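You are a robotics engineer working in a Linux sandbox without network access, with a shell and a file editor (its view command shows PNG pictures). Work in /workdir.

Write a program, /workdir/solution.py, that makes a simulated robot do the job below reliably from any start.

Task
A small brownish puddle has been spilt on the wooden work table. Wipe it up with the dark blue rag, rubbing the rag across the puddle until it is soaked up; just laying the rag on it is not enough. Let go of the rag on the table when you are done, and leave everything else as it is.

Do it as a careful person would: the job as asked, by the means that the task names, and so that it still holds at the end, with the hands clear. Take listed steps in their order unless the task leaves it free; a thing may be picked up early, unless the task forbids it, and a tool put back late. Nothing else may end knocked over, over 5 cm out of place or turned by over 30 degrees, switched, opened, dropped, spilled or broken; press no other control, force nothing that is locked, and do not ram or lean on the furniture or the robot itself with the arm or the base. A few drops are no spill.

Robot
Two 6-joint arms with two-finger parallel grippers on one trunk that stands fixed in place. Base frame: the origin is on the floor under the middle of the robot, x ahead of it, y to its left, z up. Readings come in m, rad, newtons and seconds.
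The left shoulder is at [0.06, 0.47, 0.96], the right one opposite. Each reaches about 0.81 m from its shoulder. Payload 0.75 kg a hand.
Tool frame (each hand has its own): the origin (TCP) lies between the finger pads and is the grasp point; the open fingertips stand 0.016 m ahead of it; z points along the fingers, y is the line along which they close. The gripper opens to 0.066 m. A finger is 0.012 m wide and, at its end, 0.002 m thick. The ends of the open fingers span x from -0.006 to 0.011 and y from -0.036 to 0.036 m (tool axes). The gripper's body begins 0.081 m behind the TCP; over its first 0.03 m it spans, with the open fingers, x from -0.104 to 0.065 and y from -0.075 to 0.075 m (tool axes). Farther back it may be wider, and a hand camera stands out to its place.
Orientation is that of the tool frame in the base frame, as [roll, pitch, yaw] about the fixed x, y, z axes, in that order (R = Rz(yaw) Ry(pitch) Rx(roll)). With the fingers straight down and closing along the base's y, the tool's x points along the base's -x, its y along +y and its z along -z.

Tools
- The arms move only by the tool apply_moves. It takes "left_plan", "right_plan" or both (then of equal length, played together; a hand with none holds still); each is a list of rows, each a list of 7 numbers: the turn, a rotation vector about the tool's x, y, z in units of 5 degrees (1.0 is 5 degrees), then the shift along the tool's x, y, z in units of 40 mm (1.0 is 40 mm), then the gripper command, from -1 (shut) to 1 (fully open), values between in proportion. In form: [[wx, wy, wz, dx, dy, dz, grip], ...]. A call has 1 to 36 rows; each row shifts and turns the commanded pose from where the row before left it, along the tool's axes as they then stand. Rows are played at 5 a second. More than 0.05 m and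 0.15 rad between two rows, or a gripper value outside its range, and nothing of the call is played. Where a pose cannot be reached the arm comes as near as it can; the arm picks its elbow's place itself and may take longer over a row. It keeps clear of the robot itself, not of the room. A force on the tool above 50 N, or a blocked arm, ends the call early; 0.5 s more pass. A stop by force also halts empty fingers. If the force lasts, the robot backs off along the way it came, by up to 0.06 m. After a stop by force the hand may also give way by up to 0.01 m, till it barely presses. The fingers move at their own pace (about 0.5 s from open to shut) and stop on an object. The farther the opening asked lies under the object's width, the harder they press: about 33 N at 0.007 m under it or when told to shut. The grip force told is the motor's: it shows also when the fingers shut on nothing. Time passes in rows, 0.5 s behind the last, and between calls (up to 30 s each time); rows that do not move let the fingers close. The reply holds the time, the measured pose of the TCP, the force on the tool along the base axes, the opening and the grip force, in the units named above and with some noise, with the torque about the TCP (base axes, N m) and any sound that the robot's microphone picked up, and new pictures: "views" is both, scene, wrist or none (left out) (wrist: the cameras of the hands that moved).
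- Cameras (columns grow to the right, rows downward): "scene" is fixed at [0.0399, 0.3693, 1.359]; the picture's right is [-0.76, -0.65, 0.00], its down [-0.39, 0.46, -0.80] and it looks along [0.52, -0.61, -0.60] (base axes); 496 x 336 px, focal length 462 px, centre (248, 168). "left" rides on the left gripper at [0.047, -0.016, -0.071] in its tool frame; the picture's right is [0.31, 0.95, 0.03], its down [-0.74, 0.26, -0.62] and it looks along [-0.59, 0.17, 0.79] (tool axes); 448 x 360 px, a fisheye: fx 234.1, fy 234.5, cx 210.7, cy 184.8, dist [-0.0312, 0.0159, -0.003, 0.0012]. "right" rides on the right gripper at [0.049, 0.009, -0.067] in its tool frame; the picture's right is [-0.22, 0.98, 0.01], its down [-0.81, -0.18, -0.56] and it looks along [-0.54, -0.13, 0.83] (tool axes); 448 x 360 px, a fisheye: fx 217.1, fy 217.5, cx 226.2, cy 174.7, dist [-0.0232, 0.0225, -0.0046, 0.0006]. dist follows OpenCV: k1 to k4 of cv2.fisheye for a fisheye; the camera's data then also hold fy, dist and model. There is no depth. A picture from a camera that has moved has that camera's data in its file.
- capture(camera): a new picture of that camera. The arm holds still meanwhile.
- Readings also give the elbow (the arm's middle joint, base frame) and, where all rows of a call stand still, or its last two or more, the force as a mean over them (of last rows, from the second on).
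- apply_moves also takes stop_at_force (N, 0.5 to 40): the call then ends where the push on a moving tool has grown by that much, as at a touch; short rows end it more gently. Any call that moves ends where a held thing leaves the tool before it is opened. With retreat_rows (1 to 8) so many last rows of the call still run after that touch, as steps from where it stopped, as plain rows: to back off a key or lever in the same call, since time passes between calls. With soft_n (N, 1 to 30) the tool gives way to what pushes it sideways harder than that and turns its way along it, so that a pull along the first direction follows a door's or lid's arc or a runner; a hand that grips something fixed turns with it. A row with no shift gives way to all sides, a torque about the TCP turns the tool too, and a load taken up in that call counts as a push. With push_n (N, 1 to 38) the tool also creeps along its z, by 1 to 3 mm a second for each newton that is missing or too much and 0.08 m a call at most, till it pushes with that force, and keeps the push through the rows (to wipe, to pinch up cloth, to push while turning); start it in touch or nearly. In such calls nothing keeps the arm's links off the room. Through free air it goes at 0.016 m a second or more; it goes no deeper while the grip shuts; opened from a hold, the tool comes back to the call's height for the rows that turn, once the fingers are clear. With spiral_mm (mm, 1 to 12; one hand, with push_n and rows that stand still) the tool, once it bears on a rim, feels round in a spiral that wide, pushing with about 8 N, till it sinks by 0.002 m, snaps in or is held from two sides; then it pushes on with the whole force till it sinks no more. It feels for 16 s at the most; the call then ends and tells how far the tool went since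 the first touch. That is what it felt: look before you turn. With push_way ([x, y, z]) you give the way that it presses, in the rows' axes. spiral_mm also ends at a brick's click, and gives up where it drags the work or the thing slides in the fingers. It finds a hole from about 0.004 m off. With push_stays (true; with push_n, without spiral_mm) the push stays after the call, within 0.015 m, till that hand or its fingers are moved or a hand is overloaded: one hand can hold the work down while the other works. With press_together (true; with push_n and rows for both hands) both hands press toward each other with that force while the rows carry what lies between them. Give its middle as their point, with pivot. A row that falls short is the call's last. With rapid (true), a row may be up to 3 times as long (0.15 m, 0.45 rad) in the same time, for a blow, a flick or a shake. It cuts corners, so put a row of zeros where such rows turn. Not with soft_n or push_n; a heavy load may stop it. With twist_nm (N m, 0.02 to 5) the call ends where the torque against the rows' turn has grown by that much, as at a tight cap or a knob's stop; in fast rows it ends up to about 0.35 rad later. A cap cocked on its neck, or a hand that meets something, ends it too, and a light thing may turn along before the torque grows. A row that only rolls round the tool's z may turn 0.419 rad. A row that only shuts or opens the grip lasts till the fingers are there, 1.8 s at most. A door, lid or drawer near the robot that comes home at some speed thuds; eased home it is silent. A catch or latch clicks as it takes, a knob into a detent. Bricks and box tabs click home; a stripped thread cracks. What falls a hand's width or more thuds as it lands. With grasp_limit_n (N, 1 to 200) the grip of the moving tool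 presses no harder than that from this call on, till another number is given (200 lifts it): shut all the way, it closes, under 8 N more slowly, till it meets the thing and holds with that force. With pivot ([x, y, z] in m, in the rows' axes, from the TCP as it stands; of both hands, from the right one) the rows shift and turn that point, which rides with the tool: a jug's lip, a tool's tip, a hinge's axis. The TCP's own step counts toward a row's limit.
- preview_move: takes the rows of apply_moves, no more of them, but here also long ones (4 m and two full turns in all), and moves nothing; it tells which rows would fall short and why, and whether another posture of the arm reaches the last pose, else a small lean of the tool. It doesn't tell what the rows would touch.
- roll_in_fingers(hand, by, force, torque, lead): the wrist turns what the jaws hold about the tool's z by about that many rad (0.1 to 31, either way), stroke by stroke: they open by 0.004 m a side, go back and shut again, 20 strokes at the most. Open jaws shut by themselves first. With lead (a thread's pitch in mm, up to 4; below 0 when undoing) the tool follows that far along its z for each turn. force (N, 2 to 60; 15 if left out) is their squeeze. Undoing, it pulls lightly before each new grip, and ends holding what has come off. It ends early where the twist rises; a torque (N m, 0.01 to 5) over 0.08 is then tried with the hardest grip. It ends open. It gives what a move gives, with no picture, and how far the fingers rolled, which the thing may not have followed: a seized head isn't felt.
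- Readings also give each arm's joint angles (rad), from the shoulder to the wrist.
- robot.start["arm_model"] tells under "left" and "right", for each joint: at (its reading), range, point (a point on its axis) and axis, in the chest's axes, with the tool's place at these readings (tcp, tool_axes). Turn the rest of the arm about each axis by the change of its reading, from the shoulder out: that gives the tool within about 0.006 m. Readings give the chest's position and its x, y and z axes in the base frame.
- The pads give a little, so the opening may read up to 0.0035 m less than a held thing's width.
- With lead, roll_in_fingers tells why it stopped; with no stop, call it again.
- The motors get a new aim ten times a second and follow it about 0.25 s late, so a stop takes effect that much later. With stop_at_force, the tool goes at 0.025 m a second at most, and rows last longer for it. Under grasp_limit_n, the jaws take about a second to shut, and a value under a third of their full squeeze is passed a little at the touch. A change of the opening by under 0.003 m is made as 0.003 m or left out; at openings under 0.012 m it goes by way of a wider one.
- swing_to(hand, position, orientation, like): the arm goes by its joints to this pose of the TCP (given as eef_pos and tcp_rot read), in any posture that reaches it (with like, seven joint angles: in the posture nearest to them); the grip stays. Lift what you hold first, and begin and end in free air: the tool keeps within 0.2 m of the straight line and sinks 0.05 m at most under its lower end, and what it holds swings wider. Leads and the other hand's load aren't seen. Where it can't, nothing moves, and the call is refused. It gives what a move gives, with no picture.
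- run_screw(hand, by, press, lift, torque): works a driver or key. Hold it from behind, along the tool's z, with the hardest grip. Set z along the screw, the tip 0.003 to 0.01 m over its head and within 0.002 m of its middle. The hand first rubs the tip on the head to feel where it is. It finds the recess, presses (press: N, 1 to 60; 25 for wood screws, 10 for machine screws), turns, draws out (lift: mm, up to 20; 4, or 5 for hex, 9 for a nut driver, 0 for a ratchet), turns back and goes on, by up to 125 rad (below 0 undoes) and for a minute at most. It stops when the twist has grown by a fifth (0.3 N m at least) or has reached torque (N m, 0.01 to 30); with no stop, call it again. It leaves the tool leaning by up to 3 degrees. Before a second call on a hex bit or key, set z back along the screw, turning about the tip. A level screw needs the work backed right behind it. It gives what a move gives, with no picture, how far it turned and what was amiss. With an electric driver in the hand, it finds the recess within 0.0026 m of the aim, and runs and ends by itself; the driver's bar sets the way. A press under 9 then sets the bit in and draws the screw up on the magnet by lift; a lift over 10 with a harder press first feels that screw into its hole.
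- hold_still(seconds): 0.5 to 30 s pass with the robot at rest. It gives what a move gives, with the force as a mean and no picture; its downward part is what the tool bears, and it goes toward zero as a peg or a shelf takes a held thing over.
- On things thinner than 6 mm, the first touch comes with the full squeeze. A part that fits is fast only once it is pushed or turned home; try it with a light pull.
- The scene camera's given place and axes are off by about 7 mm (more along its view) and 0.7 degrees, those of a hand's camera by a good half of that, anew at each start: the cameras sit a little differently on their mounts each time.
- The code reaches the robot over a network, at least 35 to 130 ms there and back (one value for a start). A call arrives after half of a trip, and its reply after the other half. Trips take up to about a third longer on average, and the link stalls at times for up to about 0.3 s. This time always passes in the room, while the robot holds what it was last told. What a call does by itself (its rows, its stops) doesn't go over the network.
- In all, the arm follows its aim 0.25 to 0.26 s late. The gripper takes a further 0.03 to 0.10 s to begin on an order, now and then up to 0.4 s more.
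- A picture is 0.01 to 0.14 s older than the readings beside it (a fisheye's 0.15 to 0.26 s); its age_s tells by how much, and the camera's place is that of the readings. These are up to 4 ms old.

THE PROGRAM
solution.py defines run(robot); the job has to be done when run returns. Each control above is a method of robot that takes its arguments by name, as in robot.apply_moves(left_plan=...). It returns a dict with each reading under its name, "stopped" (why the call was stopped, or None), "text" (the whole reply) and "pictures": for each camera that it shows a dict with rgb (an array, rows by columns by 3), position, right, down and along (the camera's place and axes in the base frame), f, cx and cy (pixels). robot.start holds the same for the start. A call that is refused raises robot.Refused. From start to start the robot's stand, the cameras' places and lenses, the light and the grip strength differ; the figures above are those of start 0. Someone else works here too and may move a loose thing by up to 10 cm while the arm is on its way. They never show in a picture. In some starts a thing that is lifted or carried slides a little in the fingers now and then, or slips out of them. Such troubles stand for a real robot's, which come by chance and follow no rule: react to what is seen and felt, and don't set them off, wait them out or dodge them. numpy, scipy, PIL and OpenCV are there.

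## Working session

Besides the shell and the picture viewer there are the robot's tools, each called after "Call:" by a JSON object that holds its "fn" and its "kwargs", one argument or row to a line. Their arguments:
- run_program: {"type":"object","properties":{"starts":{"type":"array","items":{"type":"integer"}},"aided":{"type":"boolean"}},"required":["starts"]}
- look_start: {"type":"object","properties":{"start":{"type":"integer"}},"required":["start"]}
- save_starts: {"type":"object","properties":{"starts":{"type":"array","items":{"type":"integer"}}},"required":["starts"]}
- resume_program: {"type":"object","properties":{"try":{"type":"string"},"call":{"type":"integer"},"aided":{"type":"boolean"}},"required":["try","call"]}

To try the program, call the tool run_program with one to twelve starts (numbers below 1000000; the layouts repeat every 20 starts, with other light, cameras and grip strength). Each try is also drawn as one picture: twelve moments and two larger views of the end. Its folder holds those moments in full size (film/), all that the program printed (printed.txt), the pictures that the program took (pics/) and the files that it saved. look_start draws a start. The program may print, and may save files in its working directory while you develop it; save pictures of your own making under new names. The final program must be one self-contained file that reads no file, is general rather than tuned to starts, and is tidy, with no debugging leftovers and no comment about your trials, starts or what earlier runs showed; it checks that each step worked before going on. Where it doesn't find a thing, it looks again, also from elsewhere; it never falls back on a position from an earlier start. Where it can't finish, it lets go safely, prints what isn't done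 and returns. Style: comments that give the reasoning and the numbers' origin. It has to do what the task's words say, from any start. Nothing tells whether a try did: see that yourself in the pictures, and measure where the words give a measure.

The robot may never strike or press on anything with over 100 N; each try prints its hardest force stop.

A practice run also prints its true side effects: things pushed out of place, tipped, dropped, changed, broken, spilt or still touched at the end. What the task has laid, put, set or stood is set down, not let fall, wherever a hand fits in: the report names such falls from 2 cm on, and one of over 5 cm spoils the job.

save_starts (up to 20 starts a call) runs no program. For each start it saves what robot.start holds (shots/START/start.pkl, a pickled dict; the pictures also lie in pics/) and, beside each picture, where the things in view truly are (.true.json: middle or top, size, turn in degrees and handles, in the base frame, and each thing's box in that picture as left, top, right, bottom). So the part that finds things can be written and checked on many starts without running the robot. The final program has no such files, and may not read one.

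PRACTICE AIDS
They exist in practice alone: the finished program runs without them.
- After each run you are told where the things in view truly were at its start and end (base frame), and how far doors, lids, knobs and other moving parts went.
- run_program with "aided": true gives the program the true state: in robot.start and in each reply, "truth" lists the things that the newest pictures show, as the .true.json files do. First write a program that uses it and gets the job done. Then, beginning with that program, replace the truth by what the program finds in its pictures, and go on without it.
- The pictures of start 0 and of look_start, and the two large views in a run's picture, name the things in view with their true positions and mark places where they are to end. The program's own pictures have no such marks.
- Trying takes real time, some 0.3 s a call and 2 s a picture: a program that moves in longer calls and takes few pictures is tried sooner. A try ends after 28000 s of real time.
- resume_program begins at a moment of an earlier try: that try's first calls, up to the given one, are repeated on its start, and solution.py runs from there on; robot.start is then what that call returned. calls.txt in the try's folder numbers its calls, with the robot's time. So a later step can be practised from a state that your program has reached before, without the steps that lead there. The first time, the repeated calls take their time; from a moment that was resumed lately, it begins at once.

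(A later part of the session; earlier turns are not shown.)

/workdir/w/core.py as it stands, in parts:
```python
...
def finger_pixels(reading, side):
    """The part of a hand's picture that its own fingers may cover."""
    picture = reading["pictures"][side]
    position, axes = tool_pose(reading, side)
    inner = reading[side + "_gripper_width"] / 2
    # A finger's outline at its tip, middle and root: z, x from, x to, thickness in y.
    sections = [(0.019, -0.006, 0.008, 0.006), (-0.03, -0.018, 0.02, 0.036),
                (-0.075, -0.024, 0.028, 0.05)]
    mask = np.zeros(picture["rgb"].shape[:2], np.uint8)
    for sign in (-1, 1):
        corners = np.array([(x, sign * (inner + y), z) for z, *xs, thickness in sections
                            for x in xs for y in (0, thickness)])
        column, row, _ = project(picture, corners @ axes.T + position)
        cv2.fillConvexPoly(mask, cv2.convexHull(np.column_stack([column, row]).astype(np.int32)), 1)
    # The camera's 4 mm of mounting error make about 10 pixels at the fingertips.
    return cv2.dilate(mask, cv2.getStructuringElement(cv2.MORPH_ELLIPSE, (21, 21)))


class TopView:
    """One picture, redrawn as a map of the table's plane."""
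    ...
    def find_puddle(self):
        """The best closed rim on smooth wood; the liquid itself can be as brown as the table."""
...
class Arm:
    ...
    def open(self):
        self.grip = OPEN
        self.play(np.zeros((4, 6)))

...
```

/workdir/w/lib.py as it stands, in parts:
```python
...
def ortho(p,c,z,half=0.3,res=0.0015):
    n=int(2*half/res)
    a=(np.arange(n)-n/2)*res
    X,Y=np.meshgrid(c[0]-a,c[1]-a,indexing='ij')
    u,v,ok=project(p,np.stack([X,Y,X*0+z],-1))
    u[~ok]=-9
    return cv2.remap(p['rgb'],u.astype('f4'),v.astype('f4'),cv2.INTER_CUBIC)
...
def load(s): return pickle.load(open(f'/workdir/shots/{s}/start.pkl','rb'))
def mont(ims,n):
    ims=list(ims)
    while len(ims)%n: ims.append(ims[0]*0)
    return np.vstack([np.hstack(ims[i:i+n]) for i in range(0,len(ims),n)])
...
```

View /workdir/w/o.png

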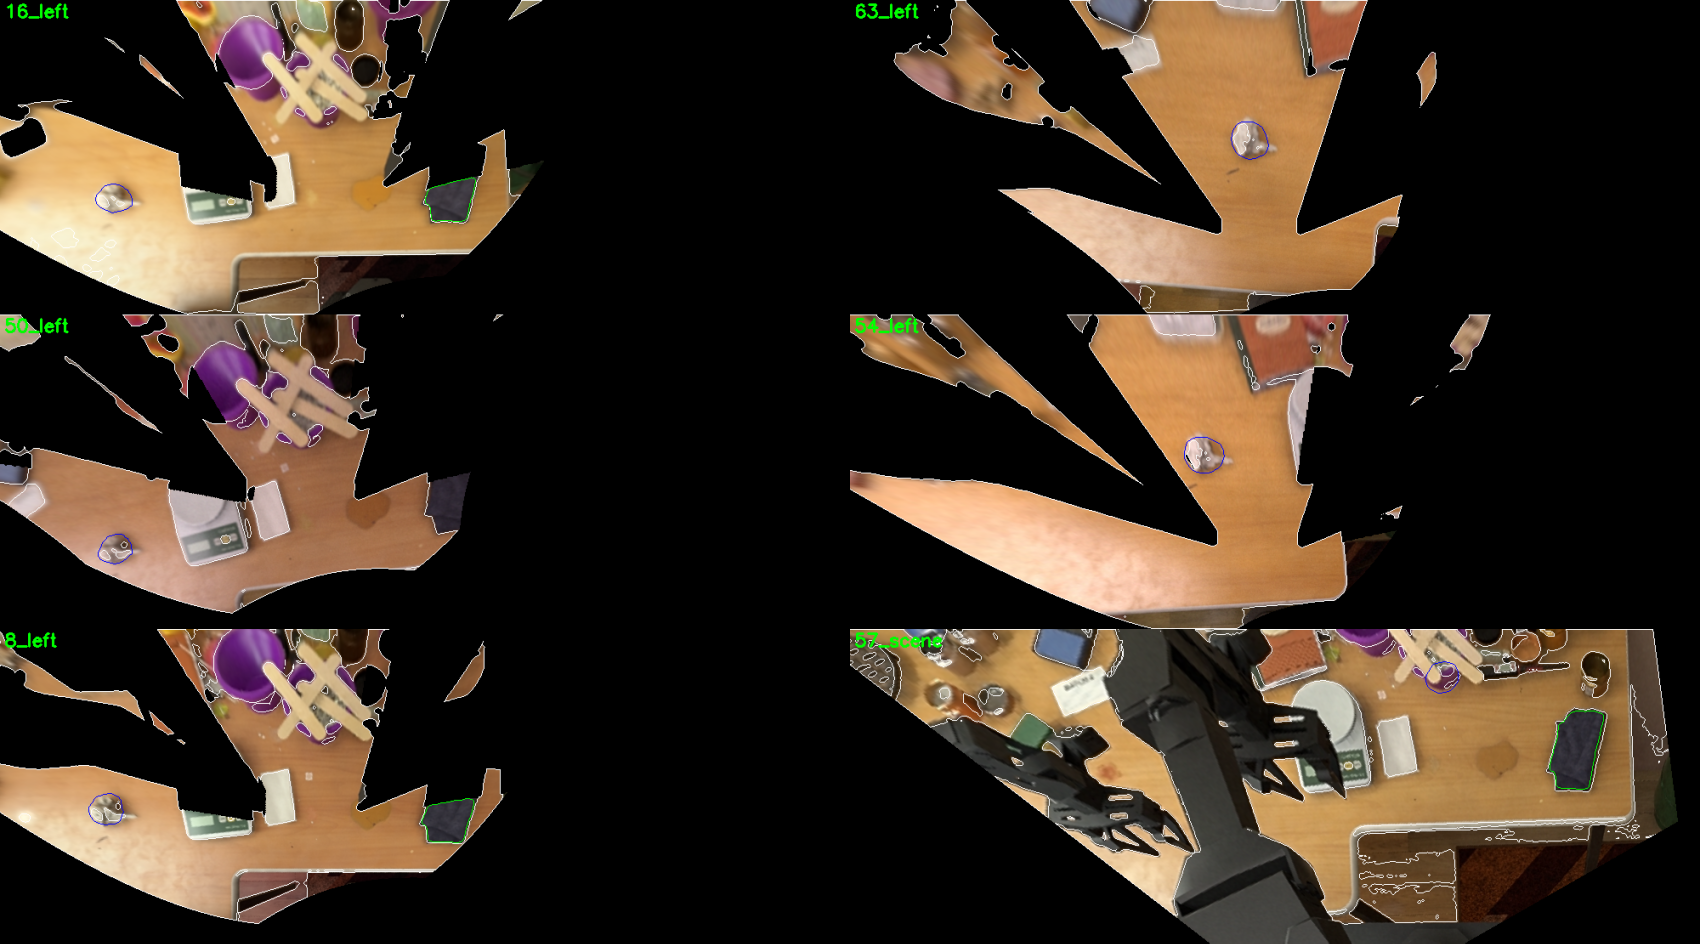

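Call:
{"fn": "run_program", "kwargs": {
  "starts": [0,3,35]
}}

```text
start 0: the program ran to its end; ended at 101 s after 46 calls; force stops 0; side effects: none; picture: runs/007_start0/film.png
truly, at the start (base frame, m): dark blue rag middle [0.475, -0.115, 0.744], its own corners [[0.385, -0.056, 0.74], [0.432, -0.039, 0.741], [0.571, -0.118, 0.74], [0.546, -0.072, 0.74]], 55% lying open; white paper serviette middle [0.525, 0.296, 0.739], its own corners [[0.456, 0.326, 0.738], [0.463, 0.333, 0.738], [0.588, 0.336, 0.739], [0.579, 0.342, 0.738]], 53% lying open; wick sticker middle [0.582, 0.209, 0.738], turned -156.0 degrees; wooden craft stick middle [0.661, 0.148, 0.795], turned -136.0 degrees; waxy gold tin middle [0.622, -0.147, 0.758], turned -70.0 degrees; wooden craft stick middle [0.683, 0.226, 0.799], turned -146.0 degrees; wooden craft stick middle [0.69, 0.196, 0.797], turned 140.0 degrees; purple wax bowl middle [0.691, 0.176, 0.767], turned -24.0 degrees; wooden craft stick middle [0.711, 0.143, 0.799], turned -140.0 degrees; white kitchen scale middle [0.551, 0.44, 0.755], turned -88.0 degrees; probe thermometer middle [0.668, -0.005, 0.744], turned 85.0 degrees; probe sheath middle [0.666, -0.065, 0.744], turned 89.0 degrees; teal gas lighter middle [0.706, 0.057, 0.743], turned -100.0 degrees; lighter button middle [0.694, 0.025, 0.743], slid to -0.0 (shut 0.0, open 0.004); gold tin lid middle [0.743, -0.112, 0.777], turned -81.0 degrees
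truly, at the end (base frame, m): dark blue rag middle [0.5, -0.093, 0.75], its own corners [[0.442, -0.021, 0.74], [0.44, -0.037, 0.745], [0.574, -0.102, 0.74], [0.54, -0.062, 0.74]], 37% lying open; wooden craft stick middle [0.661, 0.148, 0.795], turned -136.0 degrees; wick sticker middle [0.582, 0.209, 0.738], turned -156.0 degrees; probe thermometer middle [0.668, -0.005, 0.744], turned 85.0 degrees; wooden craft stick middle [0.711, 0.143, 0.799], turned -140.0 degrees; wooden craft stick middle [0.69, 0.196, 0.797], turned 140.0 degrees; white paper serviette middle [0.525, 0.296, 0.739], its own corners [[0.456, 0.326, 0.738], [0.463, 0.333, 0.738], [0.588, 0.336, 0.739], [0.579, 0.342, 0.738]], 53% lying open; wooden craft stick middle [0.683, 0.226, 0.799], turned -146.0 degrees; purple wax bowl middle [0.691, 0.176, 0.767], turned -24.0 degrees; probe sheath middle [0.666, -0.065, 0.744], turned 89.0 degrees; teal gas lighter middle [0.706, 0.057, 0.743], turned -100.0 degrees; waxy gold tin middle [0.622, -0.147, 0.758], turned -70.0 degrees; copper tin lid middle [0.709, -0.022, 0.745], turned -94.0 degrees; scale unit key middle [0.475, 0.381, 0.76], slid to -0.0 (shut 0.0, open 0.001); black tin lid middle [0.77, 0.063, 0.743], turned -94.0 degrees; gold tin lid middle [0.743, -0.112, 0.777], turned -81.0 degrees
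truly, parts that move: lighter button slides from 0 (shut) to 4 (open) mm: -0 at the start, -0 to -0 on the way, -0 at the end; scale unit key slides from 0 (shut) to 1 (open) mm: -0 at the start, -0 to -0 on the way, -0 at the end; scale tare key slides from 0 (shut) to 1 (open) mm: -0 at the start, -0 to -0 on the way, -0 at the end; thermometer unit key slides from 0 (shut) to 1 (open) mm: -0 at the start, -0 to -0 on the way, -0 at the end; thermometer power key slides from 0 (shut) to 1 (open) mm: -0 at the start, -0 to -0 on the way, -0 at the end

start 3: the program ran to its end; ended at 100 s after 40 calls; force stops 0; side effects: none; picture: runs/007_start3/film.png
truly, at the start (base frame, m): dark blue rag middle [0.482, -0.828, 0.756], its own corners [[0.395, -0.766, 0.751], [0.442, -0.751, 0.752], [0.578, -0.835, 0.751], [0.554, -0.788, 0.751]], 55% lying open; scale unit key middle [0.502, -0.332, 0.771], slid to -0.0 (shut 0.0, open 0.001); scale tare key middle [0.502, -0.312, 0.771], slid to -0.0 (shut 0.0, open 0.001); white paper serviette middle [0.548, -0.42, 0.751], its own corners [[0.48, -0.387, 0.749], [0.488, -0.38, 0.749], [0.613, -0.382, 0.75], [0.604, -0.376, 0.75]], 53% lying open; white kitchen scale middle [0.58, -0.277, 0.766], turned -90.0 degrees; wooden craft stick middle [0.678, -0.572, 0.807], turned -138.0 degrees; wooden craft stick middle [0.704, -0.495, 0.81], turned -149.0 degrees; wooden craft stick middle [0.709, -0.526, 0.808], turned 138.0 degrees; wick sticker middle [0.685, -0.456, 0.749], turned -146.0 degrees; purple wax bowl middle [0.709, -0.545, 0.778], turned -26.0 degrees; crumpled tissue middle [0.559, 0.009, 0.761]; wooden craft stick middle [0.728, -0.579, 0.81], turned -142.0 degrees; probe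 thermometer middle [0.679, -0.725, 0.756], turned 83.0 degrees; teal gas lighter middle [0.72, -0.665, 0.754], turned -102.0 degrees
truly, at the end (base frame, m): dark blue rag middle [0.507, -0.804, 0.758], its own corners [[0.428, -0.741, 0.751], [0.456, -0.745, 0.759], [0.596, -0.783, 0.751], [0.538, -0.747, 0.751]], 50% lying open; wooden craft stick middle [0.678, -0.572, 0.807], turned -138.0 degrees; probe thermometer middle [0.679, -0.725, 0.756], turned 83.0 degrees; white paper serviette middle [0.548, -0.42, 0.751], its own corners [[0.48, -0.387, 0.749], [0.488, -0.38, 0.749], [0.613, -0.382, 0.75], [0.604, -0.376, 0.75]], 53% lying open; wooden craft stick middle [0.709, -0.526, 0.808], turned 138.0 degrees; wooden craft stick middle [0.728, -0.579, 0.81], turned -142.0 degrees; wooden craft stick middle [0.704, -0.495, 0.81], turned -149.0 degrees; purple wax bowl middle [0.709, -0.545, 0.778], turned -26.0 degrees; teal gas lighter middle [0.72, -0.665, 0.754], turned -102.0 degrees; probe sheath middle [0.675, -0.785, 0.756], turned 87.0 degrees; copper tin lid middle [0.719, -0.744, 0.757], turned -96.0 degrees; scale unit key middle [0.502, -0.332, 0.771], slid to -0.0 (shut 0.0, open 0.001); scale tare key middle [0.502, -0.312, 0.771], slid to -0.0 (shut 0.0, open 0.001); gold tin lid middle [0.752, -0.808, 0.788], turned -96.0 degrees; black tin lid middle [0.784, -0.662, 0.755], turned -96.0 degrees; scale power key middle [0.502, -0.292, 0.771], slid to -0.0 (shut 0.0, open 0.001)
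truly, parts that move: scale unit key slides from 0 (shut) to 1 (open) mm: -0 at the start, -0 to -0 on the way, -0 at the end; scale tare key slides from 0 (shut) to 1 (open) mm: -0 at the start, -0 to -0 on the way, -0 at the end; scale power key slides from 0 (shut) to 1 (open) mm: -0 at the start, -0 to -0 on the way, -0 at the end

start 35: the program ran to its end; ended at 97 s after 44 calls; force stops 0; side effects: none; picture: runs/007_start35/film.png
truly, at the start (base frame, m): dark blue rag middle [0.426, -0.039, 0.74], its own corners [[0.327, 0.005, 0.736], [0.37, 0.029, 0.737], [0.52, -0.026, 0.736], [0.488, 0.015, 0.736]], 55% lying open; wooden craft stick middle [0.565, 0.252, 0.792], turned -126.0 degrees; wooden craft stick middle [0.585, 0.304, 0.793], turned 150.0 degrees; wooden craft stick middle [0.614, 0.256, 0.795], turned -130.0 degrees; wooden craft stick middle [0.573, 0.333, 0.795], turned -137.0 degrees; white paper serviette middle [0.405, 0.375, 0.736], its own corners [[0.332, 0.393, 0.734], [0.338, 0.401, 0.734], [0.461, 0.425, 0.735], [0.451, 0.429, 0.734]], 53% lying open; purple wax bowl middle [0.589, 0.285, 0.763], turned -14.0 degrees; probe thermometer middle [0.597, 0.103, 0.74], turned 94.0 degrees; teal gas lighter middle [0.624, 0.17, 0.739], turned -90.0 degrees; scale unit key middle [0.342, 0.45, 0.756], slid to -0.0 (shut 0.0, open 0.001); probe sheath middle [0.605, 0.043, 0.74], turned 99.0 degrees; copper tin lid middle [0.64, 0.093, 0.741], turned -84.0 degrees; scale tare key middle [0.338, 0.47, 0.756], slid to -0.0 (shut 0.0, open 0.001); waxy gold tin middle [0.633, -0.062, 0.754], turned -49.0 degrees; scale power key middle [0.334, 0.49, 0.756], slid to -0.0 (shut 0.0, open 0.001); black tin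 lid middle [0.687, 0.187, 0.739], turned -84.0 degrees
truly, at the end (base frame, m): dark blue rag middle [0.438, -0.018, 0.746], its own corners [[0.387, 0.031, 0.736], [0.377, 0.022, 0.763], [0.491, 0.043, 0.736], [0.421, 0.036, 0.736]], 41% lying open; wooden craft stick middle [0.565, 0.252, 0.792], turned -126.0 degrees; white paper serviette middle [0.405, 0.375, 0.736], its own corners [[0.332, 0.393, 0.734], [0.338, 0.401, 0.734], [0.461, 0.425, 0.735], [0.451, 0.429, 0.734]], 53% lying open; probe thermometer middle [0.597, 0.103, 0.74], turned 94.0 degrees; wooden craft stick middle [0.585, 0.304, 0.793], turned 150.0 degrees; wooden craft stick middle [0.614, 0.256, 0.795], turned -130.0 degrees; wooden craft stick middle [0.573, 0.333, 0.795], turned -137.0 degrees; purple wax bowl middle [0.589, 0.285, 0.763], turned -14.0 degrees; lighter button middle [0.618, 0.136, 0.739], slid to -0.0 (shut 0.0, open 0.004); probe sheath middle [0.605, 0.043, 0.74], turned 99.0 degrees; teal gas lighter middle [0.624, 0.17, 0.739], turned -90.0 degrees; scale unit key middle [0.342, 0.45, 0.756], slid to -0.0 (shut 0.0, open 0.001); copper tin lid middle [0.64, 0.093, 0.741], turned -84.0 degrees; wick sticker middle [0.555, 0.362, 0.734], turned -126.0 degrees; scale tare key middle [0.338, 0.47, 0.756], slid to -0.0 (shut 0.0, open 0.001); black tin lid middle [0.687, 0.187, 0.739], turned -84.0 degrees
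truly, parts that move: scale unit key slides from 0 (shut) to 1 (open) mm: -0 at the start, -0 to -0 on the way, -0 at the end; scale tare key slides from 0 (shut) to 1 (open) mm: -0 at the start, -0 to -0 on the way, -0 at the end; scale power key slides from 0 (shut) to 1 (open) mm: -0 at the start, -0 to -0 on the way, -0 at the end; lighter button slides from 0 (shut) to 4 (open) mm: -0 at the start, -0 to -0 on the way, -0 at the end; thermometer unit key slides from 0 (shut) to 1 (open) mm: -0 at the start, -0 to -0 on the way, -0 at the end; thermometer power key slides from 0 (shut) to 1 (open) mm: -0 at the start, -0 to -0 on the way, -0 at the end
```

```bash
cd /workdir/w; cut -c1-150 ../runs/007_start0/log.txt; cat > ba.py <<'E'
import sys,glob,pickle
from lib import ortho,mont
from core import *
ims=[]
for r in sorted(sum([glob.glob(f'/workdir/runs/{a}*') for a in sys.argv[1:]],[])):
    K=pickle.load(open(r+'/keep.pkl','rb'))
    for k in K[1:]:
        h=list(k['pictures'])[0]
        p=TopView(k,h,0.74).find_puddle()
        if p and p.score>0.8: break
    last=[q for q in K[1:] if 'scene' not in q['pictures']][-1]
    row=[k['pictures'][h],list(last['pictures'].values())[0]]
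    for i,q in enumerate(row+row[1:]):
        im=ortho(q,p.centre,0.74,0.17,0.001)[:,:,::-1].copy()
        if i==2:
            l=np.log(cv2.GaussianBlur(im,(0,0),1.2)+4.);l=l-np.median(l[70:270,70:270].reshape(-1,3),0);m=l.mean(2,keepdims=True)
            im=(128+500*m+1500*(l-m)).clip(0,255).astype('u1')
        cv2.putText(im,r.split('/')[-1],(5,20),0,0.6,(0,255,0),2);ims.append(im)
cv2.imwrite('o.png',mont(ims,6 if len(ims)>9 else 3))
E
python3 ba.py 007
```

```text
  find_rag -> S(scene 1.00 [ 0.493 -0.127] 187)
  find_rag -> S(left 0.32 [ 0.442 -0.101] 111)
  find_rag -> S(right 0.53 [ 0.459 -0.128] 124)
  locate_rag -> [ 0.493 -0.127]
  find_puddle -> S(scene 1.20 [0.488 0.067] 48)
  find_puddle -> S(left 0.75 [0.724 0.273] 54)
  find_puddle -> S(right 1.16 [0.464 0.055] 44)
r t4.6 n12 pushNone [0.3325, -0.4679, 1.0167] [3.131, -0.002, 3.138] F[13.9, 1.5, 2.9] w0.0661   
l t6.9 n9 pushNone [0.4502, 0.0717, 0.9428] [-3.142, 0.005, 2.395] F[-19.8, 21.6, -5.7] w0.0661   
l t7.9 n2 pushNone [0.45, 0.0713, 0.9426] [-3.141, 0.005, 2.393] F[-21.1, 21.2, -6.7] w0.0661   PIC1
  find_puddle -> S(left 1.20 [0.479 0.076] 48)
  locate_puddle -> [S(left 1.20 [0.479 0.076] 48) S(scene 1.20 [0.488 0.067] 48) S(right 1.16 [0.464 0.055] 44)]
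  find_rag -> None
l t10.0 n6 pushNone [0.368, 0.0045, 0.9402] [3.14, 0.0, 2.198] F[-16.0, 25.3, -5.5] w0.0661   
l t11.0 n2 pushNone [0.368, 0.0045, 0.9403] [3.14, 0.0, 2.198] F[-16.7, 25.1, -6.5] w0.0661   PIC2
  find_rag -> S(left 0.92 [ 0.478 -0.113] 173)
  find_rag -> S(left 0.92 [ 0.478 -0.113] 173)
  pinch_place -> [ 0.472 -0.104]
l t13.4 n9 pushNone [0.4671, -0.104, 0.8105] [3.137, 0.642, 2.185] F[-16.4, 21.6, 4.5] w0.0661   
l t14.4 n2 pushNone [0.4671, -0.1041, 0.8105] [3.136, 0.644, 2.185] F[-16.7, 21.2, 4.1] w0.0661   PIC3
  rag_shift -> [[ 0.004 -0.006] 0.97075814]
l t17.0 n8 push7.0 [0.4687, -0.1042, 0.7895] [3.138, 0.651, 2.185] F[-12.2, 16.5, 5.4] w0.056   
l t19.1 n8 push7.0 [0.469, -0.1046, 0.7642] [3.138, 0.653, 2.185] F[-10.2, 13.4, 6.1] w0.056   
l t21.3 n8 push7.0 [0.4717, -0.1076, 0.7563] [3.135, 0.67, 2.182] F[-14.4, 19.6, 11.1] w0.056   
l t23.4 n8 push7.0 [0.4723, -0.1087, 0.7562] [3.135, 0.675, 2.18] F[-12.5, 16.1, 12.4] w0.056   
l t29.2 n6 push7.0 [0.4746, -0.1089, 0.7551] [3.136, 0.691, 2.182] F[-3.3, 3.9, 11.3] w0.0077  ['left hand out of reach, approached as far as the arm 
  take_rag -> True
l t30.2 n2 pushNone [0.4739, -0.1076, 0.7552] [3.137, 0.681, 2.182] F[-2.6, 3.6, 3.8] w0.0077   
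l t31.1 n2 pushNone [0.4728, -0.1064, 0.7555] [3.137, 0.67, 2.182] F[13.3, -18.0, -3.3] w0.0077   
l t32.1 n2 pushNone [0.4722, -0.1049, 0.7564] [3.134, 0.664, 2.18] F[7.1, -9.4, -6.2] w0.0077   
l t33.0 n2 pushNone [0.4722, -0.1056, 0.7593] [3.137, 0.672, 2.183] F[9.0, -13.2, -7.7] w0.0077   
l t34.0 n2 pushNone [0.4721, -0.1045, 0.7584] [3.142, 0.665, 2.198] F[4.5, -3.7, -7.8] w0.0077   
l t37.2 n13 pushNone [0.4816, 0.0605, 0.7738] [-3.122, 0.677, 2.201] F[12.4, -10.2, -9.1] w0.0077   
l t39.3 n8 push4.0 [0.4845, 0.0584, 0.7693] [-3.129, 0.705, 2.197] F[-7.4, 5.4, 7.8] w0.0077   
l t41.5 n8 push4.0 [0.486, 0.0574, 0.7599] [-3.131, 0.714, 2.197] F[-8.4, 6.4, 13.1] w0.0077   
l t43.6 n8 push4.0 [0.4862, 0.0574, 0.7598] [-3.131, 0.714, 2.197] F[-8.4, 7.2, 12.9] w0.0077   
  strokes -> [[[0.519 0.093] [0.516 0.039]] [[0.505 0.037] [0.509 0.103]] [[0.498 0.104] [0.494 0.036]] [[0.484 0.045] [0.487 0.102]] [[0.476 0.1  ] [
l t47.7 n17 push4.0 [0.5116, 0.0878, 0.7574] [-3.14, 0.749, 2.182] F[6.1, -12.4, 6.2] w0.0077   
l t51.2 n15 push4.0 [0.4889, 0.0995, 0.7585] [-3.14, 0.761, 2.178] F[5.1, -12.2, 9.0] w0.0077   
l t54.2 n12 push4.0 [0.4664, 0.1033, 0.7589] [-3.138, 0.761, 2.18] F[6.2, -12.9, 8.4] w0.0077   
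l t56.0 n6 push4.0 [0.4628, 0.0805, 0.7591] [3.138, 0.747, 2.211] F[-4.8, 12.8, 16.0] w0.0077   
  strokes -> [[[0.49  0.103] [0.539 0.1  ]] [[0.54  0.082] [0.426 0.089]] [[0.426 0.072] [0.535 0.065]] [[0.535 0.047] [0.472 0.051]]]
l t60.5 n20 push4.0 [0.4348, 0.0804, 0.7597] [3.135, 0.778, 2.21] F[12.8, -7.4, 12.2] w0.0077   
l t65.1 n20 push4.0 [0.4655, 0.0547, 0.7585] [3.136, 0.747, 2.201] F[9.0, -3.8, 2.0] w0.0077   
  strokes -> [[[0.54  0.099] [0.538 0.072]] [[0.518 0.035] [0.522 0.102]] [[0.505 0.106] [0.501 0.037]] [[0.484 0.043] [0.487 0.102]] [[0.47  0.102] [
l t69.8 n21 push4.0 [0.5087, 0.087, 0.7574] [-3.14, 0.747, 2.183] F[5.1, -11.7, 5.4] w0.0077   
l t73.4 n15 push4.0 [0.4885, 0.0993, 0.7585] [-3.14, 0.761, 2.18] F[4.5, -13.1, 9.3] w0.0077   
l t76.3 n12 push4.0 [0.4526, 0.104, 0.7591] [-3.138, 0.766, 2.182] F[5.4, -14.0, 9.8] w0.0077   
l t78.1 n6 push4.0 [0.4416, 0.0823, 0.7596] [3.14, 0.75, 2.21] F[-6.1, 13.4, 16.0] w0.0077   
l t79.7 n4 push4.0 [0.4698, 0.0601, 0.7579] [-3.133, 0.724, 2.192] F[-11.3, 7.5, 14.1] w0.0077   
  rub -> True
  free_place -> [ 0.482 -0.098]
l t80.7 n2 pushNone [0.4694, 0.0612, 0.7575] [-3.133, 0.709, 2.194] F[-2.0, -0.8, 1.5] w0.0077   
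l t81.6 n2 pushNone [0.4697, 0.0633, 0.7584] [-3.127, 0.712, 2.201] F[8.2, -8.5, -8.0] w0.0077   
l t82.6 n2 pushNone [0.4688, 0.0641, 0.762] [-3.133, 0.712, 2.194] F[9.4, -8.5, -11.0] w0.0077   
l t84.2 n3 pushNone [0.4681, 0.0689, 0.7591] [3.136, 0.656, 2.356] F[-1.2, 3.3, -7.1] w0.0077   
l t87.4 n13 pushNone [0.4884, -0.1024, 0.7913] [3.131, 0.687, 2.354] F[-18.0, 27.0, 4.4] w0.0077   
l t88.6 n3 pushNone [0.4817, -0.0992, 0.7725] [3.136, 0.661, 2.356] F[5.4, -7.0, 4.1] w0.0077   
l t90.7 n8 push1.0 [0.4801, -0.099, 0.7634] [3.134, 0.658, 2.353] F[-14.2, 21.8, 8.4] w0.0076   
l t92.9 n8 push1.0 [0.4801, -0.0991, 0.7634] [3.134, 0.658, 2.353] F[-12.7, 20.4, 7.5] w0.0076   
l t94.6 n4 pushNone [0.4796, -0.1005, 0.7636] [3.14, 0.66, 2.355] F[-4.5, 6.6, 5.0] w0.0659   
l t96.6 n7 pushNone [0.4759, -0.0944, 0.8075] [3.127, 0.611, 2.353] F[2.5, -4.1, -7.0] w0.0661   
l t98.0 n4 pushNone [0.479, -0.1004, 0.8453] [3.138, 0.66, 2.351] F[16.0, -22.3, -5.1] w0.0661   
l t100.3 n9 pushNone [0.4465, 0.0718, 0.9324] [-3.128, 0.007, 2.382] F[-1.8, 0.7, -8.1] w0.0661   
l t101.3 n2 pushNone [0.4465, 0.0718, 0.9324] [-3.128, 0.005, 2.382] F[-2.2, 0.3, -8.0] w0.0661   PIC4
```

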